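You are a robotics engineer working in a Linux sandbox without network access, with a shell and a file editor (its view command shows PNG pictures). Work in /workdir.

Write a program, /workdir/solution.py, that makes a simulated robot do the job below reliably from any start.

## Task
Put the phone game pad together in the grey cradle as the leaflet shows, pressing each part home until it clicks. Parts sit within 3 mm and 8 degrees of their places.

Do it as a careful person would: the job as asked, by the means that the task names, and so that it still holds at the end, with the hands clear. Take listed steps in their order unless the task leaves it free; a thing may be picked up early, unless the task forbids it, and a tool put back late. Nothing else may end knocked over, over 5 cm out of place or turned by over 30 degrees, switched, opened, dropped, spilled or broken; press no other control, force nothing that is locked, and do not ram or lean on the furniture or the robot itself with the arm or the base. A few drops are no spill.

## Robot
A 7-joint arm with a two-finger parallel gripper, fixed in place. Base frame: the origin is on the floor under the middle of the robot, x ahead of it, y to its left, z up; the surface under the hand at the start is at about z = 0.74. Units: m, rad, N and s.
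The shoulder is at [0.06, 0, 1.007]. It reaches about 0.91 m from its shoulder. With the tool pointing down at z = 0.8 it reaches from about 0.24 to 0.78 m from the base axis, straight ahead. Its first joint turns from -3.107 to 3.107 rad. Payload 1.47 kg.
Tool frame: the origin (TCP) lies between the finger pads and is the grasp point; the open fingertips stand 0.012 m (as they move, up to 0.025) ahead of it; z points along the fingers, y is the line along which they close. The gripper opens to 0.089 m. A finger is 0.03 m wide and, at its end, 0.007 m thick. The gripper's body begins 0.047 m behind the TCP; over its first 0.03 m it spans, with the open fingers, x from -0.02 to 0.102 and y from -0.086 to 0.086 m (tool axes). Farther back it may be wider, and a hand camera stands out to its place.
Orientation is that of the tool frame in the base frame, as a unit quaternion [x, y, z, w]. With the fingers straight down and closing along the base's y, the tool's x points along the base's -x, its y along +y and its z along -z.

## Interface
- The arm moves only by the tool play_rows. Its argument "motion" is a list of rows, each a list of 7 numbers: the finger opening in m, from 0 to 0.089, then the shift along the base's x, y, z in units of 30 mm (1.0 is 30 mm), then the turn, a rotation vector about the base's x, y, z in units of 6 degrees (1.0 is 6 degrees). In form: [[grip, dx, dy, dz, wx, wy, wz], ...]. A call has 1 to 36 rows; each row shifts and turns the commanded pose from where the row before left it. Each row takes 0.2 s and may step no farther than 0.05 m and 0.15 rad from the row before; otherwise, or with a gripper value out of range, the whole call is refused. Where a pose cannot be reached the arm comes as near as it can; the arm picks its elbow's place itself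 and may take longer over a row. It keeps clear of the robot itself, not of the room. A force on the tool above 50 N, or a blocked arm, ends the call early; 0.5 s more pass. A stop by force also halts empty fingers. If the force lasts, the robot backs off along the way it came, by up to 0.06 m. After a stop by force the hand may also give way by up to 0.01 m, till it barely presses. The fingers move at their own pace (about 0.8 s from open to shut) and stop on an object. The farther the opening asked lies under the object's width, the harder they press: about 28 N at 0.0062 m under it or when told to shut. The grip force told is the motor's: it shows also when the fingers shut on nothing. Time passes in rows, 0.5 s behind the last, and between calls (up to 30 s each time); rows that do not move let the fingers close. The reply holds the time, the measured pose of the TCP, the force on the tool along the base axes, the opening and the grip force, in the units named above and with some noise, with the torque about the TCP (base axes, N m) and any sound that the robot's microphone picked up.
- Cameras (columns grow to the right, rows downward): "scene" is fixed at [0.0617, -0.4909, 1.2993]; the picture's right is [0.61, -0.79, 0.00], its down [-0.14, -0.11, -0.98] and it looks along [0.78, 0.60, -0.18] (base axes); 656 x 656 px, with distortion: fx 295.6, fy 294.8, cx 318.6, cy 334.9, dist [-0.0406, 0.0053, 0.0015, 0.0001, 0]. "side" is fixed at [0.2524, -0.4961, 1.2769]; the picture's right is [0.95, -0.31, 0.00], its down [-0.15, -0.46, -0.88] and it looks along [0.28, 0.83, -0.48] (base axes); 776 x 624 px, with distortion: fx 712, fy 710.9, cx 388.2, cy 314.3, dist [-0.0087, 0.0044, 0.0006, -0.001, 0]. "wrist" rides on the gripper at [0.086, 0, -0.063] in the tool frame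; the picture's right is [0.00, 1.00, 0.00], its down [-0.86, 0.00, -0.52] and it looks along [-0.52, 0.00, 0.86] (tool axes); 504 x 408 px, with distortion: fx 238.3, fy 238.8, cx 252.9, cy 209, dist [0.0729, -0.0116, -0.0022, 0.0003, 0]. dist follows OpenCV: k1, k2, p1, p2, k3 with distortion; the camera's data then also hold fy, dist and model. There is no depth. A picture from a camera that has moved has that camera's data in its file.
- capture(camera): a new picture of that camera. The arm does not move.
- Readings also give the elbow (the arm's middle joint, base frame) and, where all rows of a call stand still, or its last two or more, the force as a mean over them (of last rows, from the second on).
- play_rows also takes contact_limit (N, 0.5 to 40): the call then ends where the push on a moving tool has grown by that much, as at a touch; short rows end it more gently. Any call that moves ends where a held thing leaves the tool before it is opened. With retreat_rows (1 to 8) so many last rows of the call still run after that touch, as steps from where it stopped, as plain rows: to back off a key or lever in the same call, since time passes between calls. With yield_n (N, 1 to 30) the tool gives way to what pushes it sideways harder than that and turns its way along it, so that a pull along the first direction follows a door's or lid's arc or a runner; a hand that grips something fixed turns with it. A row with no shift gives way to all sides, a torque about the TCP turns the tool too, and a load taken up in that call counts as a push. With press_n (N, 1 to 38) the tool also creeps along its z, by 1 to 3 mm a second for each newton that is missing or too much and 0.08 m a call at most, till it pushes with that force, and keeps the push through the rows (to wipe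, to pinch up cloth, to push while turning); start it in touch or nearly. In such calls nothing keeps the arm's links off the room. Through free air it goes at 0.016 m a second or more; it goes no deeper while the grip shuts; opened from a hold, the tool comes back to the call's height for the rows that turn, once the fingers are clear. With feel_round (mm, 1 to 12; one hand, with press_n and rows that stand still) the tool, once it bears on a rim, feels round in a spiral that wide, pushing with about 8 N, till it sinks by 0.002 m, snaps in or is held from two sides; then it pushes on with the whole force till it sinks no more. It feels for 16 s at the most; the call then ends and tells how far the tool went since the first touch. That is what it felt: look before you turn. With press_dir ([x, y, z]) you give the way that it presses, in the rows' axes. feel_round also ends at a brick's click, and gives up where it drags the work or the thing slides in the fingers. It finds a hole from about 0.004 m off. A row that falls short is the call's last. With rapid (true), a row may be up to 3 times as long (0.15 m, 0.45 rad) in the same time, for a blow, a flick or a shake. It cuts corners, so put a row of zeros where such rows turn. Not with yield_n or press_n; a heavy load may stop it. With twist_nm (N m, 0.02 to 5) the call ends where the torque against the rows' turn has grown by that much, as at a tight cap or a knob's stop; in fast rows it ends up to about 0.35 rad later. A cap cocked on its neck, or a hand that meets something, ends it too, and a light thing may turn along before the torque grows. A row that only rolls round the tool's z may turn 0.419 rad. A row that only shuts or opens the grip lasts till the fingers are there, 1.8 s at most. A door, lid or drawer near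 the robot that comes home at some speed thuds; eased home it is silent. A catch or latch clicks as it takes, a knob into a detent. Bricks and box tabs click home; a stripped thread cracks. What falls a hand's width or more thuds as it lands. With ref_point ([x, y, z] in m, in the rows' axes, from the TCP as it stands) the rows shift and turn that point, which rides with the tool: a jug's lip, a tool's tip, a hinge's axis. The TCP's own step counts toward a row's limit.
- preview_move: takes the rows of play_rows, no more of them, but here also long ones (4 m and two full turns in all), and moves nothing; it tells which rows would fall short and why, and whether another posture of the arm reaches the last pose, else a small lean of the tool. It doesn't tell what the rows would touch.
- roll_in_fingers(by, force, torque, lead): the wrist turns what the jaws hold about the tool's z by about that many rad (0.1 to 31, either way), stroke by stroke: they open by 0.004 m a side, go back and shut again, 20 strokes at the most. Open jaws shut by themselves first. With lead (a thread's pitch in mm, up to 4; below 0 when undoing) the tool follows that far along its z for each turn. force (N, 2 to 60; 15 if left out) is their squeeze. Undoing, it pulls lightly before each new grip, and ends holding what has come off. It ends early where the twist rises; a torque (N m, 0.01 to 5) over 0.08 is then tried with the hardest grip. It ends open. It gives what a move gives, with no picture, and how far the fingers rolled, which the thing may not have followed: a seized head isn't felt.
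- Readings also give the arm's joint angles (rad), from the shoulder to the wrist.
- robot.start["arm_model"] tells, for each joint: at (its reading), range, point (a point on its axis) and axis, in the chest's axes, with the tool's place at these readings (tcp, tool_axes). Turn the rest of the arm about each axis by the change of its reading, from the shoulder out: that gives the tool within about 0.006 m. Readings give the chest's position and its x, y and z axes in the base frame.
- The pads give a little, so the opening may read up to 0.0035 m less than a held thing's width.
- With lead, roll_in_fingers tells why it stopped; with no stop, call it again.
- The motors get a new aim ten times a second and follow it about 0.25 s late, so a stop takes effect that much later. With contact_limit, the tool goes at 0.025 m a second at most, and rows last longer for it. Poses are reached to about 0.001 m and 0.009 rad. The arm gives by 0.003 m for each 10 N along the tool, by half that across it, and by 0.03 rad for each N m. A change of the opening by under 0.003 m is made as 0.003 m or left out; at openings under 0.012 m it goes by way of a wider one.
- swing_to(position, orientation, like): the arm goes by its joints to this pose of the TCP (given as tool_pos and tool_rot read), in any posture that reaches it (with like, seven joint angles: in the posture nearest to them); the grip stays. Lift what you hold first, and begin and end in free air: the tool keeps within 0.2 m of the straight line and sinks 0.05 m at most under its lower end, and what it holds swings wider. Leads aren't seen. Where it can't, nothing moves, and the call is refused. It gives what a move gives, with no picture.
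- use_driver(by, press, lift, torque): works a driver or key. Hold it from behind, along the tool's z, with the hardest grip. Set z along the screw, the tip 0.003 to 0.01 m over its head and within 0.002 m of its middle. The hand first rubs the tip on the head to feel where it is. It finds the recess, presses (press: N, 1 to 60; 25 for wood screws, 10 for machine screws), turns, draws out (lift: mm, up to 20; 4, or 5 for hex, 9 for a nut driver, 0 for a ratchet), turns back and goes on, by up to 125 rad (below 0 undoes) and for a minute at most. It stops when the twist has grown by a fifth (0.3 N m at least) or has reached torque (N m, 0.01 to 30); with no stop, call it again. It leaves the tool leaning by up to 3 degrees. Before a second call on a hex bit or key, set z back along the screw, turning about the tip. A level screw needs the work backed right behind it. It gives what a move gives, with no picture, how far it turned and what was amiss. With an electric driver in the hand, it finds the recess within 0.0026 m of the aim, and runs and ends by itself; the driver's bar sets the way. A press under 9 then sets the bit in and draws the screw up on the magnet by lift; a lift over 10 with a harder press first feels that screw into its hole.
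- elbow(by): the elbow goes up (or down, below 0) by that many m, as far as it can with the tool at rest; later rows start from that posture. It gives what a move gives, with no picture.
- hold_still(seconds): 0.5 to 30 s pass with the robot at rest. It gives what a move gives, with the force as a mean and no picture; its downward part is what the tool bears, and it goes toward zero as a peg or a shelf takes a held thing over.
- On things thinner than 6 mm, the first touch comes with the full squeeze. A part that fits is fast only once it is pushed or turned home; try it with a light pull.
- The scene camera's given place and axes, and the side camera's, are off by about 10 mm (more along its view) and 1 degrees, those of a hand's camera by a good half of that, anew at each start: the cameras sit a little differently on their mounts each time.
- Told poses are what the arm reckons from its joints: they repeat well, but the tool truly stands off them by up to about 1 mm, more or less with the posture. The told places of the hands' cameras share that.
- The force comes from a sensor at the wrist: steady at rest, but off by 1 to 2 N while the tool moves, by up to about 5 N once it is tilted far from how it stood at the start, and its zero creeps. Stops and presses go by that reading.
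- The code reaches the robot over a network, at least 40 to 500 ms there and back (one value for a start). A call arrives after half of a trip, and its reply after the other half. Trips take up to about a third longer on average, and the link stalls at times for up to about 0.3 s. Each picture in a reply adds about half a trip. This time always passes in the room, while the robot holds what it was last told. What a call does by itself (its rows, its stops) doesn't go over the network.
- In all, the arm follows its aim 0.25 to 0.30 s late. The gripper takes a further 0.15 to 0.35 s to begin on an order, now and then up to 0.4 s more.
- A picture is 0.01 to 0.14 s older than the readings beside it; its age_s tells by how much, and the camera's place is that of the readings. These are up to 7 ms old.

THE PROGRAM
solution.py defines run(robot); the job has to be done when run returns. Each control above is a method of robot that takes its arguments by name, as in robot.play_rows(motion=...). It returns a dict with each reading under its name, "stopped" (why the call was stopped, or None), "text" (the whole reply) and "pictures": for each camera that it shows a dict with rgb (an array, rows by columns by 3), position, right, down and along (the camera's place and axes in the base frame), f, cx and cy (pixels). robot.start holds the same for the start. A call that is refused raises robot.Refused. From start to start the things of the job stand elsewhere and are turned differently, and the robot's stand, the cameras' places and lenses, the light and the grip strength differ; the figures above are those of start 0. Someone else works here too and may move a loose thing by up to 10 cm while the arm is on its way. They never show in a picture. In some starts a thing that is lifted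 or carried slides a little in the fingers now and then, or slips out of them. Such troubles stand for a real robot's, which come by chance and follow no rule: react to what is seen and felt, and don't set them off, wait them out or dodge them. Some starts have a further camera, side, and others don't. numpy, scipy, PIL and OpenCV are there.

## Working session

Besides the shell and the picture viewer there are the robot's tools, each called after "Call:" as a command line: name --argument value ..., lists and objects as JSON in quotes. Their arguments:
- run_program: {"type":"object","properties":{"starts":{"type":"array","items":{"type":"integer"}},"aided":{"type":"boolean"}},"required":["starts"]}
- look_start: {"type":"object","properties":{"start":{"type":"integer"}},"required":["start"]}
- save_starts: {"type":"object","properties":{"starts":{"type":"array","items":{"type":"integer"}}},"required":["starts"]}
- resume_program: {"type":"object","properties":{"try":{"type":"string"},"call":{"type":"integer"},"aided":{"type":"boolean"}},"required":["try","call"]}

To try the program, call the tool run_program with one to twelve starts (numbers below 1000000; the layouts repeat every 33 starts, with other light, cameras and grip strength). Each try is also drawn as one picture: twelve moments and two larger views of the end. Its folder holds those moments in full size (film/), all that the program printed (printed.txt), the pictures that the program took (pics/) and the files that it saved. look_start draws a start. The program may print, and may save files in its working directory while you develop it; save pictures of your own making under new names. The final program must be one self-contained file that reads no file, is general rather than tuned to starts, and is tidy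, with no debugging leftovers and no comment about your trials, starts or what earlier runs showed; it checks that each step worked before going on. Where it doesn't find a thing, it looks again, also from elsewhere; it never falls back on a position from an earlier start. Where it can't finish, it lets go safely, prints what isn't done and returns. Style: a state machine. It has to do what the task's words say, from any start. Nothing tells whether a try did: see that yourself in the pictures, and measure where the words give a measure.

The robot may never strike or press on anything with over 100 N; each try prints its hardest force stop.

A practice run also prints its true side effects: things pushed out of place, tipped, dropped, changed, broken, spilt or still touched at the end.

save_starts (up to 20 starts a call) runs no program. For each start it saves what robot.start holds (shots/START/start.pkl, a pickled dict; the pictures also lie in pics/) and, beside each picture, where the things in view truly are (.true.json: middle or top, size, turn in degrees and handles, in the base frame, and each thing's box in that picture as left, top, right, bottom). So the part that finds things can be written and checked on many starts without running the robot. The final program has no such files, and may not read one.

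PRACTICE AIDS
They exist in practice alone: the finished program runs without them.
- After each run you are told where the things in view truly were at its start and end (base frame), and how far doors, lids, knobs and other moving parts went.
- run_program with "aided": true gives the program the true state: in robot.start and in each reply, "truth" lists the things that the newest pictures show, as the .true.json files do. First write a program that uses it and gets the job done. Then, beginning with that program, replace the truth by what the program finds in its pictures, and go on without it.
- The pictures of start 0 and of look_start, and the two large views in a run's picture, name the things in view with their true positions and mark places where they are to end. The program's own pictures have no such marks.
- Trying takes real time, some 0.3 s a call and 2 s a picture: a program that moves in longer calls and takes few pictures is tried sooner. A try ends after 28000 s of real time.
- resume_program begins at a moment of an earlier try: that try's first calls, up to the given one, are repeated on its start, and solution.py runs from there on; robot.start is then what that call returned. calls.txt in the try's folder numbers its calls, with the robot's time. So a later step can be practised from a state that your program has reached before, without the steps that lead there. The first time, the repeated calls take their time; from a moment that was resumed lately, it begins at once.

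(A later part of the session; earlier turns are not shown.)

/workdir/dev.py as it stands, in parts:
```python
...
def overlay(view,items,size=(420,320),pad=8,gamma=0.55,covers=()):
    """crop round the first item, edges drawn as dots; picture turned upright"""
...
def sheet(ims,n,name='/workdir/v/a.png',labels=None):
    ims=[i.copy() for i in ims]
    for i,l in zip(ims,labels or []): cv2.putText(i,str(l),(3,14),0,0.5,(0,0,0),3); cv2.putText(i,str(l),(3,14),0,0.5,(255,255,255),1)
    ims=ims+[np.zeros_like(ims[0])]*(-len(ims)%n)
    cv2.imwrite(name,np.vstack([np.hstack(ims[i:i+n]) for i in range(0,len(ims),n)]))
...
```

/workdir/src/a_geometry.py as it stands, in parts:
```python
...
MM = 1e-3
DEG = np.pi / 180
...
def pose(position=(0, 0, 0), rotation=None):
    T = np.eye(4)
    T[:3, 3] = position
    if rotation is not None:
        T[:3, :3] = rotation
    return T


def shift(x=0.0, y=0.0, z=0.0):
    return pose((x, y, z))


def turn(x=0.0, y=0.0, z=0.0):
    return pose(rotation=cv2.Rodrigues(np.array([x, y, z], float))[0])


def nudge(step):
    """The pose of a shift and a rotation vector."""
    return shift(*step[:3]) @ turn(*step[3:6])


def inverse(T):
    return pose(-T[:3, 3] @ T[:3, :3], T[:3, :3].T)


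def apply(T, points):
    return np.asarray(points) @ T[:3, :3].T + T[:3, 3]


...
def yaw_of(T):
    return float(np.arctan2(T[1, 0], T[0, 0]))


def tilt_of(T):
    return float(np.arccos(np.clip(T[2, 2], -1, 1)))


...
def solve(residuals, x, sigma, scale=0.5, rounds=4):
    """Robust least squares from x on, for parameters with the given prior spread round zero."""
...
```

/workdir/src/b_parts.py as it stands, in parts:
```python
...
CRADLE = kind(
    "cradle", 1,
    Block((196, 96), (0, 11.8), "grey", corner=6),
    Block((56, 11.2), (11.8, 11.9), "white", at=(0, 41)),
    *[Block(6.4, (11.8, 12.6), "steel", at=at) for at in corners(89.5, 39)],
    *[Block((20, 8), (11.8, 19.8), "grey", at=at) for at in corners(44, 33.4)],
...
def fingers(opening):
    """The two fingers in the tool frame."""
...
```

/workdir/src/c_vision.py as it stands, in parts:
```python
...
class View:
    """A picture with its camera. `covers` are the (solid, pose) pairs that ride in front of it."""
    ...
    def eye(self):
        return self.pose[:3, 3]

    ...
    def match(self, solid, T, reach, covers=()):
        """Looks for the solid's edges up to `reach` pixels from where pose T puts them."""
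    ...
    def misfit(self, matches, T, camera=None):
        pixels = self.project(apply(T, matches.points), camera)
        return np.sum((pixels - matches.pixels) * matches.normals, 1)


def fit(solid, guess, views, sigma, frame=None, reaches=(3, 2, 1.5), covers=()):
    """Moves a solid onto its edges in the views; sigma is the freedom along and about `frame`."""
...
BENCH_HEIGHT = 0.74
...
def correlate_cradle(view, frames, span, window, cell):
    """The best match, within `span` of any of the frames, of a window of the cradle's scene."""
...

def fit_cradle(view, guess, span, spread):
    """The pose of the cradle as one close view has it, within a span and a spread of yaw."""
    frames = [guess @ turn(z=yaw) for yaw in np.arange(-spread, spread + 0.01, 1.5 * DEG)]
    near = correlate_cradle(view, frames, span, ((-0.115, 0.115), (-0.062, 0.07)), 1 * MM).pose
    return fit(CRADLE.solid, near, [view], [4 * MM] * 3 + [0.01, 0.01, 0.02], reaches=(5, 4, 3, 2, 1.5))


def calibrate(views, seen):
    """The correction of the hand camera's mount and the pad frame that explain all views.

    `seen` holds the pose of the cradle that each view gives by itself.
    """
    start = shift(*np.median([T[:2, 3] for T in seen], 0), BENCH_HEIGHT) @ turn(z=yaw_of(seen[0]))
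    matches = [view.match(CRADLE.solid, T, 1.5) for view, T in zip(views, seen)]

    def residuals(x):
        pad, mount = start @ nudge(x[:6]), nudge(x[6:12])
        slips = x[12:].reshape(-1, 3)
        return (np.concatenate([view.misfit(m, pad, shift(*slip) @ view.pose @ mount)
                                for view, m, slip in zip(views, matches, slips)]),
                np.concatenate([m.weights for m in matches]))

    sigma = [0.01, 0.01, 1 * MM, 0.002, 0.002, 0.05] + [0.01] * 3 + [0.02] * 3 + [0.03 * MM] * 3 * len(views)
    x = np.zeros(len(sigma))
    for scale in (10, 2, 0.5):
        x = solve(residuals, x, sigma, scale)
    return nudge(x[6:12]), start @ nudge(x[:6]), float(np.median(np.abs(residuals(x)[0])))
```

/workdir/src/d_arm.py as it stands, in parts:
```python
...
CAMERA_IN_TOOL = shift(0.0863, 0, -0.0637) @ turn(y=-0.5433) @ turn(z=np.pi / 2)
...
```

```bash
cd /workdir && cat src/e_bench.py dev.py mk.py load.py exp/e4.py
```

```text
# ---------------------------------------------------------------- room to move

CLUTTER = 0.026  # no loose thing on the bench is taller than this


def lattice(xs, ys, zs):
    return np.array(list(itertools.product(xs, ys, zs)), float) * MM


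def hand_outline(opening):
    """Points on the outside of the hand in the tool frame: on the fingertips, and farther back."""
    tip, half = fingertip(opening) / MM, opening / 2 / MM
    faces = [side * (half + depth) for side in (-1, 1) for depth in (0.3, 3.5, 7)]
    ribs = [side * (half + depth) for side in (-1, 1) for depth in (10, 13.5)]
    tips = np.vstack([lattice(np.linspace(-15, 15, 13), faces, [tip]),
                      lattice((-15, 15), faces, tip - np.arange(3, 38, 3)),
                      lattice(np.linspace(-11, 11, 9), ribs, [tip - 9]),
                      lattice((-11, 11), ribs, tip - np.arange(12, 38, 4))])
    body = np.vstack([lattice((-12, 0, 12), np.linspace(-half - 14, half + 14, 9), [tip - 40]),
                      lattice((-8, 8), (-half - 25, half + 25), [tip - 55]),
                      lattice((-8, 8), (-half - 38, half + 38), (tip - 70, tip - 90)),
                      lattice((-18, 0, 18), np.linspace(-48, 48, 7), [-47]),
                      lattice((-32, 32), (-45, -15, 15, 45), (-80, -115, -150)),
                      lattice((-42, 0, 42), (-42, 0, 42), (-170, -210, -250)),
                      lattice((-60,), (-14, 14), (-80, -120)),
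                      lattice((80, 95, 112), (-12, 12), (-55, -75, -92)),
                      lattice((50, 65), (0,), (-90,))])
    return tips, body


class Relief:
    """The heights of everything on the bench, on a grid of 1 mm in the pad frame."""

    CORNER = np.array([-0.8, -0.7])
    SHAPE = (1400, 1600)

    def __init__(self, pad, things, floor=0.0):
        self.to_pad = inverse(pad)
        x, y = (start + MM * np.arange(count) for start, count in zip(self.CORNER, self.SHAPE[::-1]))
        heights = np.full(self.SHAPE, floor, np.float32)
        leaflet = np.clip((y - 0.222) * 1.8, floor, 0.3)
        heights[:, np.abs(x) < 0.31] = leaflet[:, None]
        heights[:, x > 0.39] = np.maximum(leaflet, 0.04)[:, None]
        heights[:, x < -0.445] = heights[y > 0.44] = 1.0
        for solid, T in things:
            self.stamp(heights, solid, self.to_pad @ T)
        self.near = cv2.dilate(heights, np.ones((3, 3), np.uint8))
        self.wide = cv2.dilate(heights, np.ones((19, 19), np.uint8))

    def stamp(self, heights, solid, T):
        reach = int(solid.radius / MM) + 2
        column, row = np.clip(self.cells(apply(T, solid.centre)) - reach, 0, None)
        patch = heights[row:row + 2 * reach, column:column + 2 * reach]
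        own = np.zeros_like(patch)
        for block in solid.blocks:
            points = apply(T, block.vertices)
            outline = cv2.convexHull(self.cells(points) - np.array([column, row], np.int32))
            inside = cv2.fillConvexPoly(np.zeros(patch.shape, np.uint8), outline, 1) > 0
            if not block.cut:
                own[inside] = np.maximum(own[inside], points[:, 2].max())
            elif tilt_of(T) < 3 * DEG:
                own[inside] = points[:, 2].min()
        np.maximum(patch, own, out=patch)

    def cells(self, points):
        cells = np.round((points[..., :2] - self.CORNER) / MM).astype(np.int32)
        return np.clip(cells, 0, np.array(self.SHAPE[::-1], np.int32) - 1)

    def gap(self, poses, points, wide=False):
        """For each pose: how high the lowest of the points that ride on it is over what is below."""
        poses = self.to_pad @ np.asarray(poses)
        placed = points @ poses[:, :3, :3].transpose(0, 2, 1) + poses[:, None, :3, 3]
        cells = self.cells(placed)
        heights = (self.wide if wide else self.near)[cells[..., 1], cells[..., 0]]
        return (placed[..., 2] - heights).min(1)

    def hand_gap(self, tools, opening):
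        tips, body = hand_outline(opening)
        return np.minimum(self.gap(tools, tips), self.gap(tools, body, wide=True) - 4 * MM)


class Pilot:
    """Takes the hand from place to place over the relief."""

    def __init__(self, arm):
        self.arm = arm
        self.kinematics = arm.kinematics

    def travel(self, target, relief, load=np.zeros((0, 3))):
        """Goes to a pose, no higher than needed; `load` are points of a held part in the tool frame."""
        arm = self.arm
        outline = np.vstack([*hand_outline(arm.opening), *hand_outline(max(arm.grip, arm.opening)), load])
        goal = self.kinematics.postures([target])[0][0]
        change = np.abs(goal - arm.joints)
        if max(2 * change[2], change[4]) < 1.3:
            if not arm.move(*self.route(target, goal, relief, outline), target, rest=1) \
                    and distance(arm.tool, target) < 3 * MM \
                    and np.linalg.norm(rotation_between(arm.tool, target)) < 0.03:
                return True
        for rise in np.arange(0.02, 0.3, 0.02):
            ends = [shift(z=rise) @ T for T in (arm.aim, target)]
            joints = self.kinematics.postures(ends)[0]
            sweep = self.kinematics.forward(np.linspace(arm.joints, joints[1], 30))[0]
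            sweep[:, 2, 3] += np.linspace(rise, 0, 30)
            if relief.gap(sweep, outline, wide=True).min() > 0.045:
                break
        arm.move(ends[0])
        arm.swing(ends[1], joints[1])
        return not arm.move(target, rest=1) and distance(arm.tool, target) < 3 * MM

    def route(self, target, goal, relief, outline):
        """Poses on a straight way that turn as the joints would, lifted clear of the relief."""
        start, ends = self.arm.aim, np.array([self.arm.joints, goal])
        count = int(max(distance(start, target) / 0.04, np.abs(ends[1] - ends[0]).max() / 0.13)) + 2
        way = self.kinematics.forward(np.linspace(*ends, count))[0]
        way[0], way[-1] = start, target
        way[:, :3, 3] = np.linspace(start[:3, 3], target[:3, 3], count)
        radii = np.linalg.norm(way[:, :2, 3], axis=1, keepdims=True)
        way[1:-1, :2, 3] *= np.maximum(1, min(0.36, radii[0, 0], radii[-1, 0]) / radii[1:-1])
        lift = np.clip(0.01 - relief.gap(way, outline, wide=True), 0, 0.3)
        heights = np.pad(way[:, 2, 3] + lift, 1, mode="edge")
        around = np.max([heights[:-2], heights[1:-1], heights[2:]], 0)
        lifted = np.convolve(lift > 0, np.ones(3))[1:-1] > 0
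        way[lifted, 2, 3] = around[lifted]
        return way

    def viewpoint(self, point, distance_wanted, relief, slant=20 * DEG, unlike=(), facing=None):
        """A reachable tool pose that shows the point from about that far and that slant.

        The line of sight differs from those in `unlike`; `facing` is a yaw to prefer.
        """
        tools, costs = [], []
        for yaw, lean, off_axis, stretch in itertools.product(
                np.arange(0, 360, 15) * DEG, np.arange(-30, 61, 15) * DEG, (15 * DEG, 30 * DEG), (1, 1.25, 1.6)):
            tool = hand_down(yaw, lean)
            sight = tool[:3, :3] @ (-np.sin(off_axis), 0, np.cos(off_axis))
            tool[:3, 3] = point - sight * distance_wanted * stretch - tool[:3, :3] @ CAMERA_IN_TOOL[:3, 3]
            likeness = sum(max(0, 45 * DEG - np.arccos(np.clip(sight @ other, -1, 1))) for other in unlike)
            turned = np.linalg.norm(rotation_between(self.arm.aim, tool)) if facing is None \
                else 4 * abs(wrap(yaw - facing))
            tools.append(tool)
            costs.append(abs(np.arccos(-sight[2]) - slant) + 2 * likeness + 0.15 * turned
                         + 0.3 * abs(lean) + stretch)
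        tools = np.array(tools)[np.argsort(costs)]
        tools = tools[relief.hand_gap(tools, WIDEST) > 0.015]
        for first in range(0, len(tools), 40):
            reached = self.kinematics.postures(tools[first:first + 40])[1]
            if reached.any():
                return tools[first + reached.argmax()]
        return None
"""dev: load the sections as one namespace"""
import glob as _g
for _f in sorted(_g.glob('/workdir/src/*.py')): exec(compile(open(_f).read(),_f,'exec'))
np.set_printoptions(precision=4,suppress=True,linewidth=170)
def overlay(view,items,size=(420,320),pad=8,gamma=0.55,covers=()):
    """crop round the first item, edges drawn as dots; picture turned upright"""
    uvs=[]
    for solid,T in items:
        e=solid.edges(apply(inverse(T),view.eye),0.8/238); P=apply(T,e.points); uvs.append(view.project(P[~view.hides(P,covers)]))
    box=view.project(apply(items[0][1],items[0][0].hull)); lo=box.min(0)-pad; hi=box.max(0)+pad; s=min(size[0]/(hi-lo)[0],size[1]/(hi-lo)[1]); c=(lo+hi)/2
    A=np.array([[-s,0,size[0]/2+c[0]*s],[0,-s,size[1]/2+c[1]*s]]); im=cv2.warpAffine((255*(np.clip(view.rgb[:,:,::-1],0,255)/255.)**gamma).astype(np.uint8),A,size,flags=cv2.INTER_CUBIC)
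    for uv,col in zip(uvs,[(255,0,255),(0,255,0),(255,255,0),(0,0,255)]*9):
        for q in uv@A[:,:2].T+A[:,2]: cv2.circle(im,(int(q[0]*8),int(q[1]*8)),8,col,-1,cv2.LINE_AA,3)
    return im
def sheet(ims,n,name='/workdir/v/a.png',labels=None):
    ims=[i.copy() for i in ims]
    for i,l in zip(ims,labels or []): cv2.putText(i,str(l),(3,14),0,0.5,(0,0,0),3); cv2.putText(i,str(l),(3,14),0,0.5,(255,255,255),1)
    ims=ims+[np.zeros_like(ims[0])]*(-len(ims)%n)
    cv2.imwrite(name,np.vstack([np.hstack(ims[i:i+n]) for i in range(0,len(ims),n)]))
import pickle
def runlog(run):
    import glob; return pickle.load(open(glob.glob(f'/workdir/runs/{run:03d}_*/log.pkl')[0],'rb'))
def crop(rgb,box=(100,130,404,408),s=1.5,gamma=0.5):
    x0,y0,x1,y1=box; return cv2.resize((255*(np.asarray(rgb)[y0:y1,x0:x1,::-1][::-1,::-1]/255.)**gamma).astype(np.uint8),None,fx=s,fy=s,interpolation=cv2.INTER_CUBIC)
"""dev: python mk.py exp/file.py [NAME=value ...] -> solution.py from the sections + an experiment"""
import sys,glob,numpy as np
from load import truth
upto=sys.argv[2] if len(sys.argv)>2 and '=' not in sys.argv[2] else 'z'
s=''.join(open(f).read() for f in sorted(glob.glob('src/*.py')) if f[4]<=upto)
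s+='\n'+''.join(a+'\n' for a in sys.argv[2:] if '=' in a)
e=open(sys.argv[1]).read()
if 'HEVALS' in e: s+=f'HEVALS={np.load("he19.npy").tolist()}\nSTATIC={truth(19)}\n'
open('solution.py','w').write(s+e)
import pickle, json, glob, numpy as np
def start(s): return pickle.load(open(f'/workdir/shots/{s}/start.pkl','rb'))
def truth(s):
    out={}
    for f in glob.glob(f'/workdir/shots/{s}/pics/*.true.json'):
        t=json.load(open(f))
        for k,v in t.items():
            if isinstance(v,list):
                for x in v: out[(x['name'],tuple(x['centre']))]=x
    return list(out.values())

import pickle
def run(robot):
    arm=Arm(robot); pilot=Pilot(arm); log=[]; TR={}
    orig=robot.capture
    def look(tag):
        r=orig(camera='wrist'); pic=r['pictures']['wrist']
        view=View(pic); view.tool = pose(arm.tool[:3, 3], view.pose[:3, :3] @ CAMERA_IN_TOOL[:3, :3].T)
        view.pose = view.tool @ CAMERA_IN_TOOL @ arm.mount; view.covers = [(fingers(arm.opening), view.tool)]
        log.append((tag,pic,view.tool,arm.opening,r.get('truth')))
        for t in r.get('truth') or []:
            old=TR.setdefault(t['name'],[])
            near=[i for i,o in enumerate(old) if np.linalg.norm(np.array(o['centre'])-t['centre'])<0.012]
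            if near: old[near[0]]=t
            elif len(old)<(2 if t['name'] in('rumble motor','stick module','thumb cap') else 1): old.append(t)
        return view
    def see(tag,point,dist,**k):
        T=pilot.viewpoint(point,dist,relief,**k)
        if T is None: print('no view',tag); return None
        t=arm.reading['t']
        if not pilot.travel(T,relief): print('travel failed',tag,arm.reading['stopped'],distance(arm.tool,T))
        return look(tag)
    info={}
    try:
        pad=spot_cradle(View(robot.start['pictures']['scene'])).pose
        relief=Relief(pad@shift(0,-0.04),[],CLUTTER)
        v=see('first',pad[:3,3],0.26,slant=15*DEG,facing=yaw_of(pad)+np.pi)
        f=fit_cradle(v,pad,0.07,6*DEG); print('first',f.pose[:3,3].round(4),round(f.support,2))
        pad=shift(*f.pose[:2,3],BENCH_HEIGHT)@turn(z=yaw_of(f.pose)); relief=Relief(pad,[],CLUTTER)
        views=[v]; seen=[f.pose]
        for yaw,slant,d in ((180,10,0.16),(180,62,0.17),(240,35,0.17),(120,62,0.17),(60,62,0.17),(0,10,0.16),(0,62,0.17),(-60,35,0.17)):
            v=see('calib',pad[:3,3]+UP*0.012,d,slant=slant*DEG,facing=yaw_of(pad)+yaw*DEG)
            f=fit_cradle(v,pad,0.02,3*DEG); views.append(v); seen.append(f.pose); print(round(f.support,2),end=' ')
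        mount,pad,err=calibrate(views,seen); arm.mount=mount
        print('\nmount',(mount[:3,3]*1000).round(2),rotation_between(np.eye(4),mount).round(4),'pad',pad[:3,3].round(4),round(yaw_of(pad)/DEG,2),round(tilt_of(pad),4),round(err,2))
        info.update(mount=mount,pad=pad); relief=Relief(pad,[],CLUTTER)
        for x,y in [(x,0.13) for x in(0.3,0.1,-0.1,-0.3)]+[(x,-0.03) for x in(-0.3,-0.1,0.1,0.3)]+[(x,-0.19) for x in(0.3,0.1,-0.1,-0.3)]:
            see('survey',apply(pad,(x,y,0)),0.25,slant=15*DEG)
        things=[t for v in TR.values() for t in v]; print(len(things),'things')
        things.sort(key=lambda t:apply(inverse(pad),t['centre'])[0])
        for t in things:
            P=np.array(t['centre']); d=0.17 if t['size'][0]>0.1 else 0.135
            v=see('close '+t['name'],P,d,slant=20*DEG)
            if v is not None and (t['tilt']>2 or 'button' in t['name'] or 'cap' in t['name'] or 'shell' in t['name']): see('close2 '+t['name'],P,d,slant=45*DEG,unlike=[unit(P-v.eye)])
    finally:
        pickle.dump((log,info,{k:v for k,v in robot.start.items() if k!='pictures'}),open('log.pkl','wb'))
```

```bash
cd /workdir && cat exp/e3.py; ls runs; ls v | head -50
```

```text
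import pickle
HE=nudge(np.array(HEVALS))
NAMES={'shell':'pad shell','motor':'rumble motor','cell':'pouch cell','board':'pad circuit board','cover':'pad cover'}
GR={'shell':(58,3),'motor':(24,4),'cell':(32,2.8),'board':(42,-2.7),'stick module':(15,4),'cover':(58,7),'steering key':(24,6.5),'thumb cap':(19,9)}
def run(robot):
    arm=Arm(robot); arm.mount=HE; K=arm.kinematics; log=[]; TR={}
    PAD=shift(0.5493,-0.0791,0.74)@turn(z=-89.91*DEG)
    def note(r):
        if r.get('truth'):
            for t in r['truth']:
                old=TR.setdefault(t['name'],[])
                if len(old)>=(2 if t['name'] in('rumble motor','stick module','thumb cap') else 1):
                    old.pop(int(np.argmin([np.linalg.norm(np.array(o['centre'])-t['centre']) for o in old])))
                old.append(t)
    def look(tag):
        r=robot.capture(camera='wrist'); note(r); log.append((tag,r['pictures']['wrist'],arm.tool,arm.opening,r.get('truth')))
        return View(r['pictures']['wrist'],HE,[(fingers(arm.opening),arm.tool)])
    def far(T):
        arm.move(pose([*arm.tool[:2,3],max(0.88,arm.tool[2,3])],arm.tool[:3,:3]))
        U=pose([*T[:2,3],max(0.88,T[2,3])],T[:3,:3]); q,ok=K.postures([U]); arm.swing(U,q[0]); arm.move(T,rest=1)
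    def say(tag,T=None):
        r=arm.reading; d=(apply(inverse(PAD),arm.tool[:3,3])-apply(inverse(PAD),T[:3,3]))*1000
        print('  ',tag,d.round(1),'F',(np.array(r['contact_force'])@PAD[:3,:3]).round(1),'w',r['opening'],(r['stopped'] or '')[:17].replace('the force on the tool changed by as much as','lim'),r.get('heard',''))
    for t in STATIC: TR.setdefault(t['name'],[]).append(t)
    note(robot.start)
    try:
      for si in ORDER:
        st=STEPS[si]; k=st.kind; name=NAMES.get(k.name,k.name); w,tz=GR.get(k.name,(10,5.5))
        def cur():
            c=[t for t in TR[name] if np.linalg.norm(np.array(t['centre'][:2])-PAD[:2,3])>0.075 and (t['name'],tuple(t['centre'])) not in used]
            t=min(c,key=lambda t:np.hypot(t['centre'][0]-.06,t['centre'][1]))
            return shift(*t['centre'][:2],t['foot_top_z'][0])@turn(z=t['yaw']*DEG),t
        used=run.__dict__.setdefault('used',set())
        print(si,k.name)
        P,t0=cur(); seat=PAD@st.seat
        best=None
        for lean in ((25,) if k is MOTOR else (0,25,-25)):
         for sym in range(k.turns or 12):
            S=turn(z=2*np.pi*sym/(k.turns or 12))
            for yaw in (0,np.pi):
                sg=np.sign(st.seat[0,3]) if k is MOTOR else 1
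                low=(-5*sg if k is MOTOR else -6*np.sign(lean)) if lean else 0
                G=shift(low*MM,0,(tz-(1 if lean and k is not MOTOR else 0))*MM)@turn(y=-sg*lean*DEG)@shift(15*MM*sg*np.sign(lean),0,fingertip(w*MM))@hand_down(yaw)
                q,ok=K.postures([P@S@G,seat@G,shift(z=0.06)@P@S@G]); c=abs(q[0,6])*0.3+abs(q[0,6]-q[1,6])*0.3+(yaw>0)*0.1+abs(lean)+2*(G[2,0]<-0.1)
                if ok.all() and (best is None or c<best[0]): best=(c,S,G)
         if best: break
        if best is None:
            print('  too far'); continue
        _,S,G=best
        arm.grip=min(WIDEST,w*MM+0.03)
        far(shift(z=0.06)@P@S@G); v=look(f'{si} pre')
        if distance(cur()[0],P)>0.004: print('moved'); P,t0=cur(); far(shift(z=0.06)@P@S@G); v=look(f'{si} pre')
        used.add((t0['name'],tuple(t0['centre'])))
        f=fit(k.solid,P@S,[v],[2e-3,2e-3,1e-5,1e-5,1e-5,0.05 if k.turns else 1e-5])
        P=f.pose; arm.grip=min(WIDEST,w*MM+0.008); arm.move(shift(z=0.015)@P@G); arm.move(P@G,contact_limit=6)
        arm.set_grip(0); say('shut',P@G)
        G=inverse(P)@arm.tool
        arm.move(shift(z=0.06)@arm.aim)
        A=shift(z=0.022)@seat@G; far(A); v=look(f'{si} above')
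        held=arm.tool@inverse(G)
        f=fit(k.solid,held,[v],[1e-3,1e-3,1e-5,1e-5,1e-5,0.02 if k.turns else 1e-5]); print('   held',(((f.pose[:3,3]-held[:3,3])@arm.tool[:3,:3])*1000).round(2),'y',(apply(inverse(arm.tool),f.pose[:3,3])[1]*1000).round(2),round(wrap(yaw_of(f.pose)-yaw_of(held))/DEG,2),round(f.support,2))
        G=inverse(f.pose)@arm.tool
        c=fit(CRADLE.solid,PAD,[v],[1e-3,1e-3,1e-5,1e-5,1e-5,0.005],covers=[(k.solid,f.pose)]+[(s.kind.solid,PAD@s.seat) for s in STEPS[:si]]); print('   cradle',((c.pose[:3,3]-PAD[:3,3])@PAD[:3,:3]*1000).round(2),round(wrap(yaw_of(c.pose)-yaw_of(PAD))/DEG,2),round(c.support,2))
        goal=c.pose@st.seat@G; arm.sounds=[]
        for off in OFFS:
            O=shift(*(PAD[:3,1]*off*MM)); arm.move(shift(z=0.012)@O@goal)
            arm.move(shift(z=-0.006)@O@goal,stride=0.002,contact_limit=2); say(f'off {off}',goal)
        if FEEL: arm.press(10,feel_round=2); say('feel',goal)
        for F in (5,10,16,24,32):
            if arm.sounds or (k in(SHELL,BOARD) and F>10): break
            arm.press(F,yield_n=1.5); say(f'press {F}',goal)
        arm.set_grip(w*MM+0.003); say('open',goal)
        arm.move(shift(z=0.035)@arm.aim)
        if not arm.sounds and k is not SHELL:
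            arm.set_grip(0.07); look(f'{si} mid'); arm.set_grip(0)
            top=c.pose@st.seat@shift(0,-0.009 if k is BOARD else 0,k.solid.high[2]+fingertip(0))@hand_down(0)
            if k is MOTOR: top=top@turn(z=np.pi/2)
            if abs(wrap(yaw_of(top)-yaw_of(arm.tool)))>2: top=top@turn(z=np.pi)
            arm.move(shift(z=0.015)@top); arm.move(shift(z=-0.006)@top,stride=0.002,contact_limit=2); say('tips',top)
            for F in (10,16,24,32):
                if arm.sounds: break
                arm.press(F,yield_n=1.5); say(f'press {F}',top)
            arm.move(shift(z=0.045)@arm.aim)
        arm.set_grip(0.07); look(f'{si} after')
        for t in log[-1][4]:
            if t['name']==name and np.linalg.norm(np.array(t['centre'][:2])-seat[:2,3])<0.015: print('   truth',(apply(inverse(PAD),t['centre'])*1000).round(1),t['yaw'],t['tilt'],t['foot_top_z'])
    finally:
        pickle.dump(log,open('log.pkl','wb'))
002_start1
004_start19
005_start19
006_start19
007_start19
008_start19
009_start19
010_start19
011_start21
011_start9
012_start1
012_start12
012_start16
012_start2
012_start22
012_start24
012_start26
012_start3
012_start31
012_start7
a.png
all_side_a.png
all_side_b.png
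b.png
c.png
```

View /workdir/start0/pics/000_side.png

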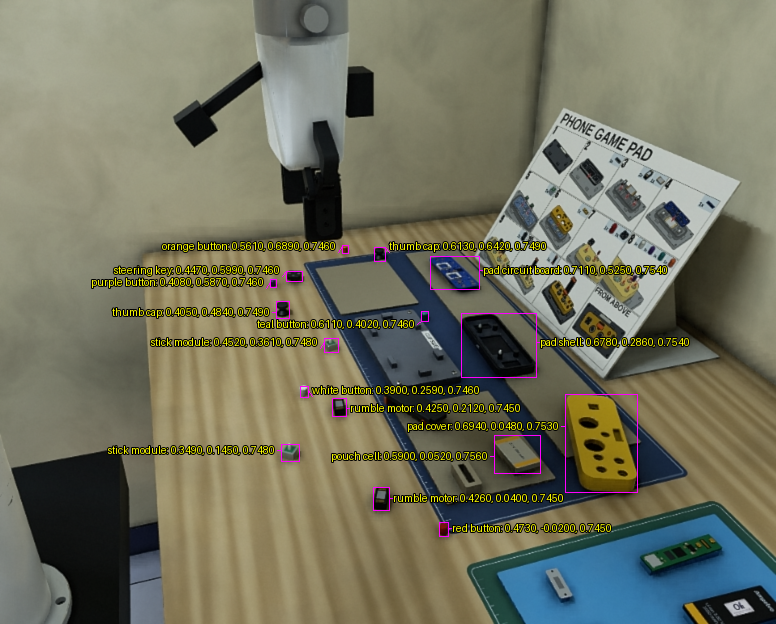

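```bash
cd /workdir && cat > data.py <<'EOF'
"""dev: datasets of e4"""
exec(open('/workdir/dev.py').read())
import glob
STARTS=[9,21,2,16,24,26,31,7,1,3,22,12]
def dataset(s):
    f=sorted(glob.glob(f'/workdir/runs/01[12]_start{s}/log.pkl'))[-1]
    log,info,start=pickle.load(open(f,'rb')); return log,info,start
def mkview(e,mount=np.eye(4)):
    tag,pic,tool,op,tr=e[:5]; v=View(pic); v.tool=tool; v.pose=tool@CAMERA_IN_TOOL@mount; v.covers=[(fingers(op),tool)]; v.tag=tag; v.truth=tr; return v
EOF
cat > t1.py <<'EOF'
exec(open('data.py').read())
ims=[];lab=[]
for s in STARTS:
    log,info,st=dataset(s)
    v=mkview(log[1],info['mount']); ims.append(overlay(v,[(CRADLE.solid,info['pad'])],size=(480,300),gamma=1.0)); lab.append(s)
    print(s,info['pad'][:3,3].round(4),round(yaw_of(info['pad'])/DEG,2),round(tilt_of(info['pad']),4),(info['mount'][:3,3]*1000).round(1),v.rgb.mean().round(0))
sheet(ims,3,labels=lab)
EOF
python t1.py
```

```text
9 [0.5498 0.3205 0.7399] -90.19 0.0014 [-0.5  3.2  2.2] 71.0
21 [ 0.6499 -0.2688  0.7396] -135.1 0.0028 [4.2 3.4 2.3] 74.0
2 [0.5496 0.12   0.7399] -89.97 0.0017 [-3.6 -0.4 -0.7] 87.0
16 [0.5501 0.02   0.7389] -90.01 0.0031 [-1.9  1.5 12.9] 62.0
24 [ 0.22   -0.5005  0.7405] -179.97 0.0031 [ 8.1  1.3 -0.7] 75.0
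26 [0.5509 0.2793 0.7397] -90.14 0.0028 [-0.3 -1.7 -4.9] 87.0
31 [0.5504 0.1198 0.7408] -90.5 0.0043 [ 7.5 -2.8  7.1] 102.0
7 [0.5999 0.1703 0.7407] -90.08 0.002 [-2.9  6.1  0.5] 65.0
1 [ 0.2707 -0.4998  0.7392] 179.87 0.0015 [ 1.4  3.9 -5.5] 84.0
3 [0.5507 0.0209 0.7385] -89.84 0.0017 [-6.2  2.  -1. ] 79.0
22 [0.5165 0.4025 0.74  ] -45.22 0.0023 [-8.1 -0.6  5.2] 61.0
12 [0.5499 0.1704 0.7411] -90.17 0.0031 [-4.8  3.9  2.7] 79.0
```

View /workdir/v/a.png

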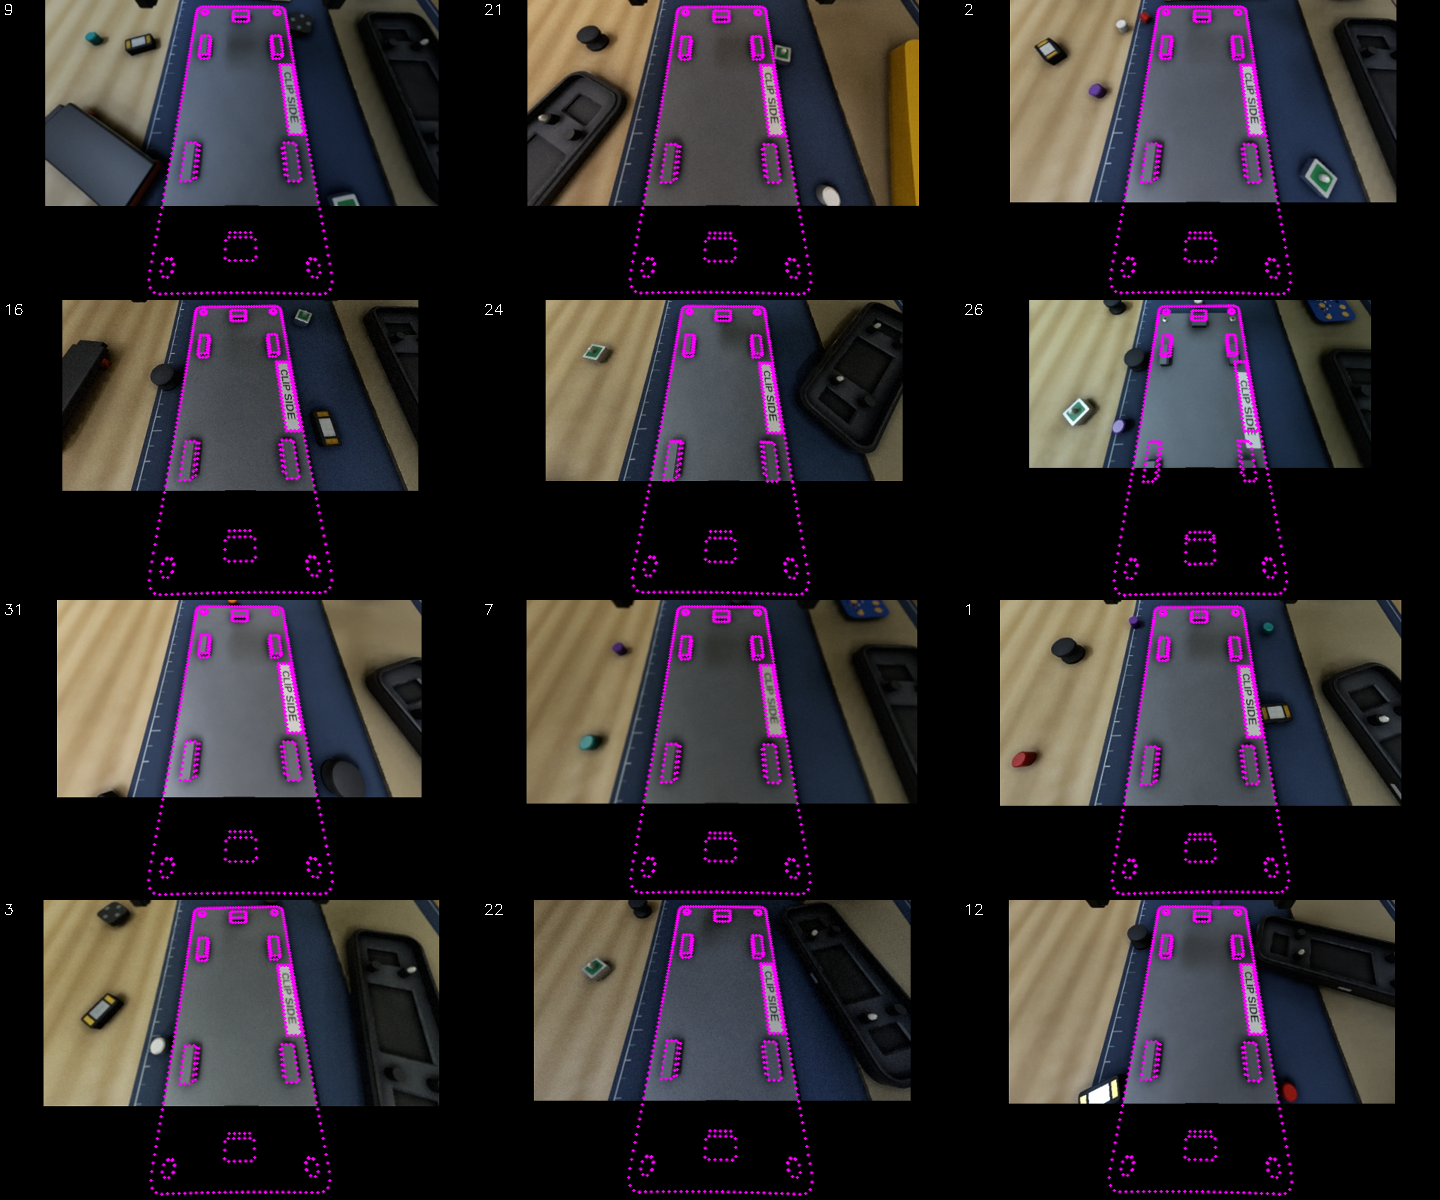

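```bash
cd /workdir && cat > t1.py <<'EOF'
exec(open('data.py').read())
for s in (26,16,31,2):
    log,info,st=dataset(s); print(s)
    ims=[]
    for e in log[:9]:
        v=mkview(e,info['mount']); m=v.match(CRADLE.solid,info['pad'],2); r=v.misfit(m,info['pad'])
        f=fit_cradle(v,info['pad'],0.02,3*DEG)
        print('  ',e[0],len(r),m.expected,np.median(np.abs(r)).round(2),m.weights.mean().round(2),'own',(apply(inverse(info['pad']),f.pose[:3,3])*1000).round(1),round(f.support,2),'cam',((np.array(e[1]['position'])-apply(e[2],CAMERA_IN_TOOL[:3,3]))*1000).round(1),e[1].get('age_s'))
        ims.append(overlay(v,[(CRADLE.solid,info['pad'])],size=(480,300),gamma=0.8))
    if s==26: sheet(ims,3)
EOF
python t1.py
```

```text
26
   first 305 463 0.28 0.87 own [-19.4   0.1   0.4] 0.29 cam [ 0.3  0.7 -0. ] 0.031
   calib 246 368 0.21 0.84 own [10.2  0.  -0.2] 0.85 cam [ 0.3  0.3 -0. ] 0.015
   calib 318 471 0.31 0.88 own [ 6.4  0.1 -0.5] 0.6 cam [ 0.4  0.6 -0. ] 0.021
   calib 306 523 0.25 0.84 own [10.4 -0.3 -0.4] 0.81 cam [0.5 0.5 0.5] 0.02
   calib 360 562 0.36 0.77 own [ 9.9  0.1 -0. ] 0.72 cam [0.8 0.3 0.1] 0.042
   calib 353 548 0.38 0.76 own [10.1  0.2  0. ] 0.75 cam [ 0.5 -0.2  0.2] 0.026
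   calib 332 449 0.26 0.88 own [10.4  0.  -0.4] 0.82 cam [ 0.2 -0.   0.1] 0.026
   calib 341 488 0.61 0.86 own [10.7  0.   0.5] 0.75 cam [ 0.2 -0.2 -0.1] 0.043
   calib 316 495 0.21 0.88 own [10.2 -0.1 -0.2] 0.83 cam [ 0.  -0.   0.1] 0.026
16
   first 420 421 0.22 0.97 own [ 0.2  0.1 -0.1] 0.86 cam [-0.3 -0.7  0. ] 0.05
   calib 390 392 0.18 0.96 own [ 0.  -0.  -0.1] 0.86 cam [ 0.2 -0.6 -0.1] 0.022
   calib 509 539 0.35 0.91 own [-0.3  0.1  0.1] 0.72 cam [-0.1 -0.4 -0. ] 0.029
   calib 508 514 0.18 0.95 own [0.1 0.1 0.1] 0.87 cam [-0.1 -0.4 -0.2] 0.043
   calib 541 561 0.37 0.86 own [ 0.2 -0.5  0. ] 0.75 cam [ 0.2 -0.5  0.1] 0.026
   calib 532 559 0.45 0.87 own [-0.4 -0.7  0.2] 0.76 cam [ 0.2 -0.7  0.2] 0.04
   calib 374 377 0.17 0.96 own [ 0.1  0.  -0.1] 0.88 cam [-0.2 -0.3  0.1] 0.045
   calib 490 498 0.22 0.94 own [ 4.6  0.2 -0.2] 0.57 cam [-0.2 -0.8  0.4] 0.043
   calib 506 513 0.23 0.95 own [ 0.1 -0.1 -0.1] 0.87 cam [-0.  -0.4  0.2] 0.027
31
   first 495 499 0.26 0.96 own [0.3 0.1 0.5] 0.87 cam [-0.5 -0.2  0.4] 0.029
   calib 383 393 0.31 0.98 own [ 0.  -0.2  0.4] 0.83 cam [-0.6 -0.5  0.3] 0.04
   calib 469 501 0.4 0.91 own [ 0.2 -0.2  0.3] 0.64 cam [-0.3  0.   0.3] 0.025
   calib 502 513 0.33 0.96 own [-0.2  0.1  0.6] 0.85 cam [-0.5 -0.2  0.2] 0.025
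   calib 535 561 0.38 0.89 own [-0.2 -0.7  0.5] 0.75 cam [-0.2 -0.3  0.1] 0.047
   calib 517 554 0.46 0.89 own [-0.2 -1.   0.6] 0.76 cam [ 0.1 -0.7  0.3] 0.056
   calib 392 397 0.34 0.98 own [-0.3 -0.2  0.5] 0.87 cam [-0.5 -0.5  0.2] 0.048
   calib 449 496 0.58 0.94 own [-0.6 -0.2  0.5] 0.72 cam [-0.5 -0.9  0.3] 0.029
   calib 524 540 0.45 0.94 own [-0.4 -0.2  0.5] 0.84 cam [-0.5 -0.6  0.2] 0.049
2
   first 498 499 0.18 0.96 own [0.1 0.1 0. ] 0.87 cam [ 0.3 -0.   0.4] 0.02
   calib 391 394 0.18 0.98 own [ 0.1  0.1 -0.2] 0.77 cam [ 0.6 -0.1  0.4] 0.045
   calib 503 523 0.29 0.91 own [ 0.  -0.   0.3] 0.74 cam [0.6 0.1 0.5] 0.028
   calib 501 513 0.28 0.95 own [-0.2  0.2  0.1] 0.83 cam [ 0.4 -0.3  0.2] 0.034
   calib 518 556 0.42 0.89 own [10.6 -1.   0.4] 0.43 cam [0.9 0.3 0.5] 0.037
   calib 518 559 0.35 0.9 own [-0.3 -0.2 -0.1] 0.76 cam [ 1.  -0.8  0.3] 0.032
   calib 396 397 0.22 0.96 own [-0.1  0.1 -0. ] 0.84 cam [ 0.4 -0.1  0.2] 0.031
   calib 474 504 0.32 0.93 own [0.5 0.1 0. ] 0.76 cam [0.6 0.  0.3] 0.023
   calib 497 513 0.25 0.95 own [ 0.1 -0.2 -0.1] 0.84 cam [ 0.6 -0.3 -0.1] 0.039
```

View /workdir/v/a.png

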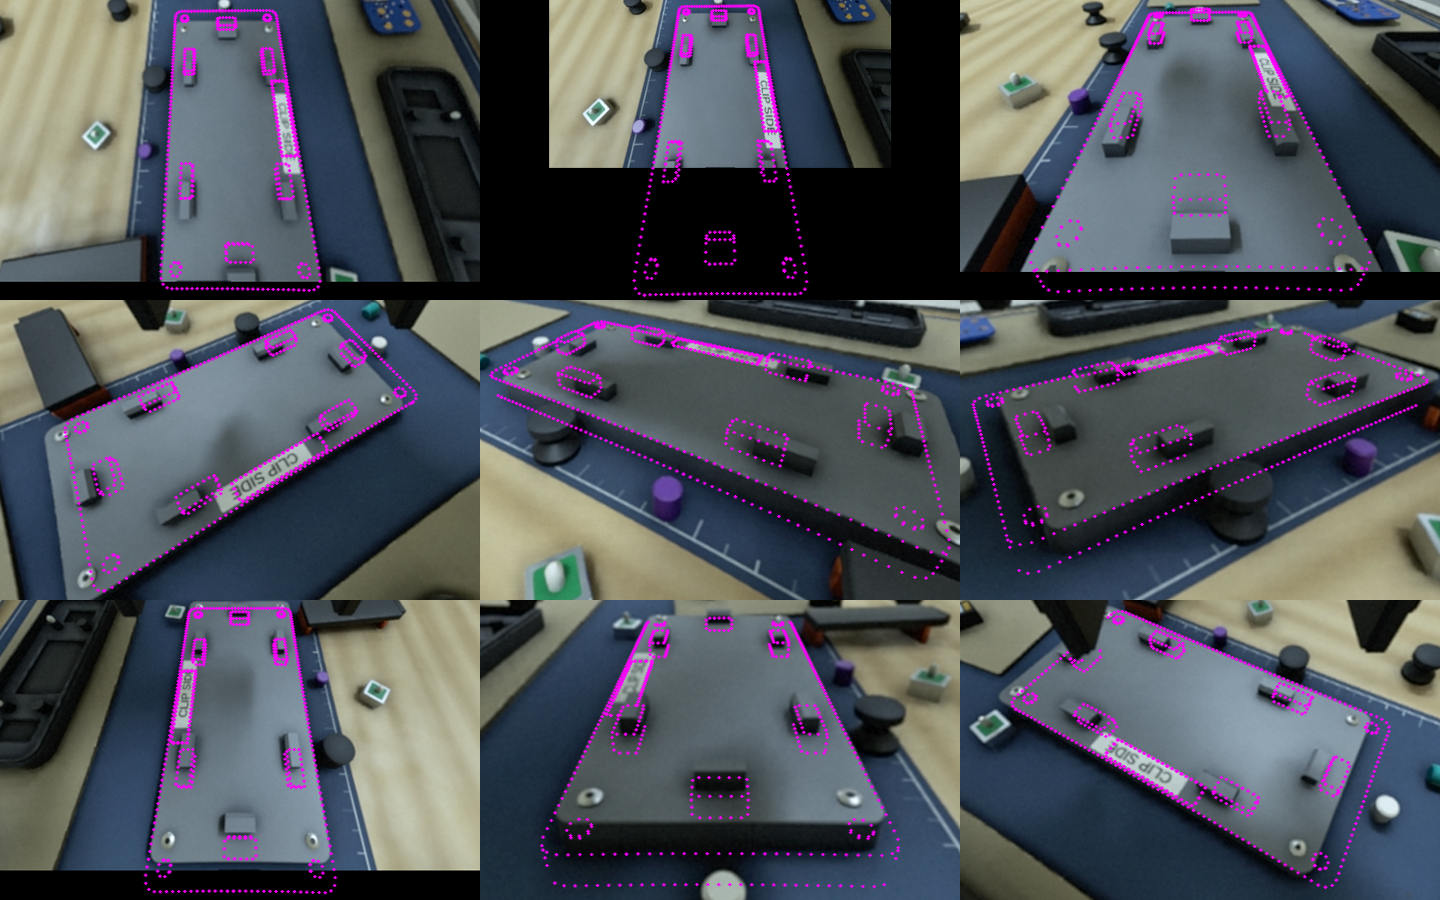

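```bash
cd /workdir && python - <<'EOF'
s=open('src/c_vision.py').read()
i=s.index('def fit_cradle')
s=s[:i]+'''def fit_cradle(view, guess, span, spread):
    """The pose of the cradle as one close view has it, within a span and a spread of yaw."""
    frames = [guess @ turn(z=yaw) for yaw in np.arange(-spread, spread + 0.01, 1.5 * DEG)]
    near = correlate_cradle(view, frames, span, ((-0.115, 0.115), (-0.062, 0.07)), 1 * MM).pose
    sigma = [4 * MM] * 3 + [0.01, 0.01, 0.02]
    near = fit(CRADLE.solid, near, [view], sigma, reaches=(5, 4, 3)).pose
    tries = [fit(CRADLE.solid, near @ shift(x * MM), [view], sigma, reaches=(4, 2))
             for x in range(-36, 37, 4)]
    return fit(CRADLE.solid, max(tries, key=lambda f: f.support).pose, [view], sigma)


def calibrate(views, seen):
    """The correction of the hand camera's mount and the pad frame that explain all views.

    `seen` holds the pose of the cradle that each view gives by itself.
    """
    start = shift(*np.median([T[:2, 3] for T in seen], 0), BENCH_HEIGHT) @ turn(z=yaw_of(seen[0]))

    def cameras(x):
        return [shift(*slip) @ view.pose @ nudge(x[6:12]) for view, slip in zip(views, x[12:].reshape(-1, 3))]

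    def residuals(x):
        pad = start @ nudge(x[:6])
        return (np.concatenate([view.misfit(m, pad, camera)
                                for view, m, camera in zip(views, matches, cameras(x))]),
                np.concatenate([m.weights for m in matches]))

    sigma = [0.01, 0.01, 0.3 * MM, 2e-4, 2e-4, 0.05] + [0.01] * 3 + [0.02] * 3 + [0.03 * MM] * 3 * len(views)
    x = np.zeros(len(sigma))
    for scale in (10, 2, 0.5, 0.5):
        matches = [view.match(CRADLE.solid, T, 2) for view, T in zip(views, seen)]
        x = solve(residuals, x, sigma, scale)
        if scale < 10:
            seen = [view.pose @ inverse(camera) @ start @ nudge(x[:6]) for view, camera in zip(views, cameras(x))]
    return nudge(x[6:12]), start @ nudge(x[:6]), float(np.median(np.abs(residuals(x)[0])))
'''
open('src/c_vision.py','w').write(s)
EOF
cat > t1.py <<'EOF'
exec(open('data.py').read())
import time
out={}
for s in STARTS:
    log,info,st=dataset(s); t=time.time()
    views=[mkview(e) for e in log[:9]]
    f=fit_cradle(views[0],info['pad']@shift(0.02,0.02),0.07,6*DEG); pad=shift(*f.pose[:2,3],BENCH_HEIGHT)@turn(z=yaw_of(f.pose))
    fs=[f]+[fit_cradle(v,pad,0.03,3*DEG) for v in views[1:]]
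    mount,pad,err=calibrate(views,[f.pose for f in fs]); out[s]=(mount,pad,[f.pose for f in fs])
    print(s,np.round([f.support for f in fs],2),pad[:3,3].round(4),round(yaw_of(pad)/DEG,2),round(tilt_of(pad),4),(mount[:3,3]*1000).round(1),round(err,2),round(time.time()-t))
pickle.dump(out,open('calib.pkl','wb'))
EOF
OMP_NUM_THREADS=1 python t1.py
```

```text
9 [0.82 0.77 0.72 0.79 0.74 0.74 0.83 0.76 0.83] [0.5498 0.3205 0.7401] -90.15 0.0003 [-0.5  3.4  2. ] 0.24 6
21 [0.83 0.8  0.74 0.85 0.61 0.75 0.84 0.76 0.84] [ 0.6499 -0.2688  0.7397] -135.22 0.0007 [4.4 3.5 2.2] 0.25 9
2 [0.87 0.83 0.74 0.83 0.74 0.77 0.84 0.76 0.84] [0.5496 0.12   0.7398] -89.87 0.0005 [-3.8 -0.5 -0.6] 0.23 7
16 [0.86 0.52 0.72 0.59 0.76 0.43 0.54 0.47 0.51] [0.5501 0.02   0.7389] -90.09 0.0011 [-1.6  1.5 12.9] 0.22 6
24 [0.86 0.84 0.75 0.86 0.74 0.75 0.85 0.74 0.79] [ 0.22   -0.5005  0.7404] -179.96 0.0005 [ 8.   1.2 -0.6] 0.21 7
26 [0.84 0.86 0.74 0.81 0.72 0.75 0.82 0.75 0.83] [0.5509 0.269  0.7402] -90.09 0.0005 [-0.3 -1.4 -5.5] 0.24 6
31 [0.87 0.45 0.38 0.48 0.29 0.34 0.55 0.37 0.48] [0.5502 0.1199 0.741 ] -90.25 0.0004 [ 7.  -2.8  7.5] 0.21 5
7 [0.72 0.73 0.59 0.72 0.62 0.65 0.75 0.7  0.75] [0.5999 0.1703 0.7405] -90.03 0.0003 [-2.9  6.   0.6] 0.32 6
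1 [0.84 0.87 0.59 0.87 0.63 0.58 0.88 0.61 0.89] [ 0.2707 -0.4998  0.7392] 179.95 0.0003 [ 1.5  3.8 -5.5] 0.2 8
3 [0.83 0.79 0.73 0.81 0.55 0.75 0.79 0.4  0.81] [0.5507 0.0209 0.7384] -89.73 0.0002 [-6.3  1.9 -1. ] 0.28 6
22 [0.83 0.8  0.72 0.82 0.74 0.75 0.83 0.7  0.84] [0.5165 0.4025 0.7399] -45.19 0.0004 [-8.  -0.6  5.2] 0.24 5
12 [0.86 0.86 0.74 0.85 0.59 0.74 0.86 0.8  0.88] [0.5499 0.1704 0.7411] -90.27 0.0006 [-4.7  4.   2.7] 0.22 5
```

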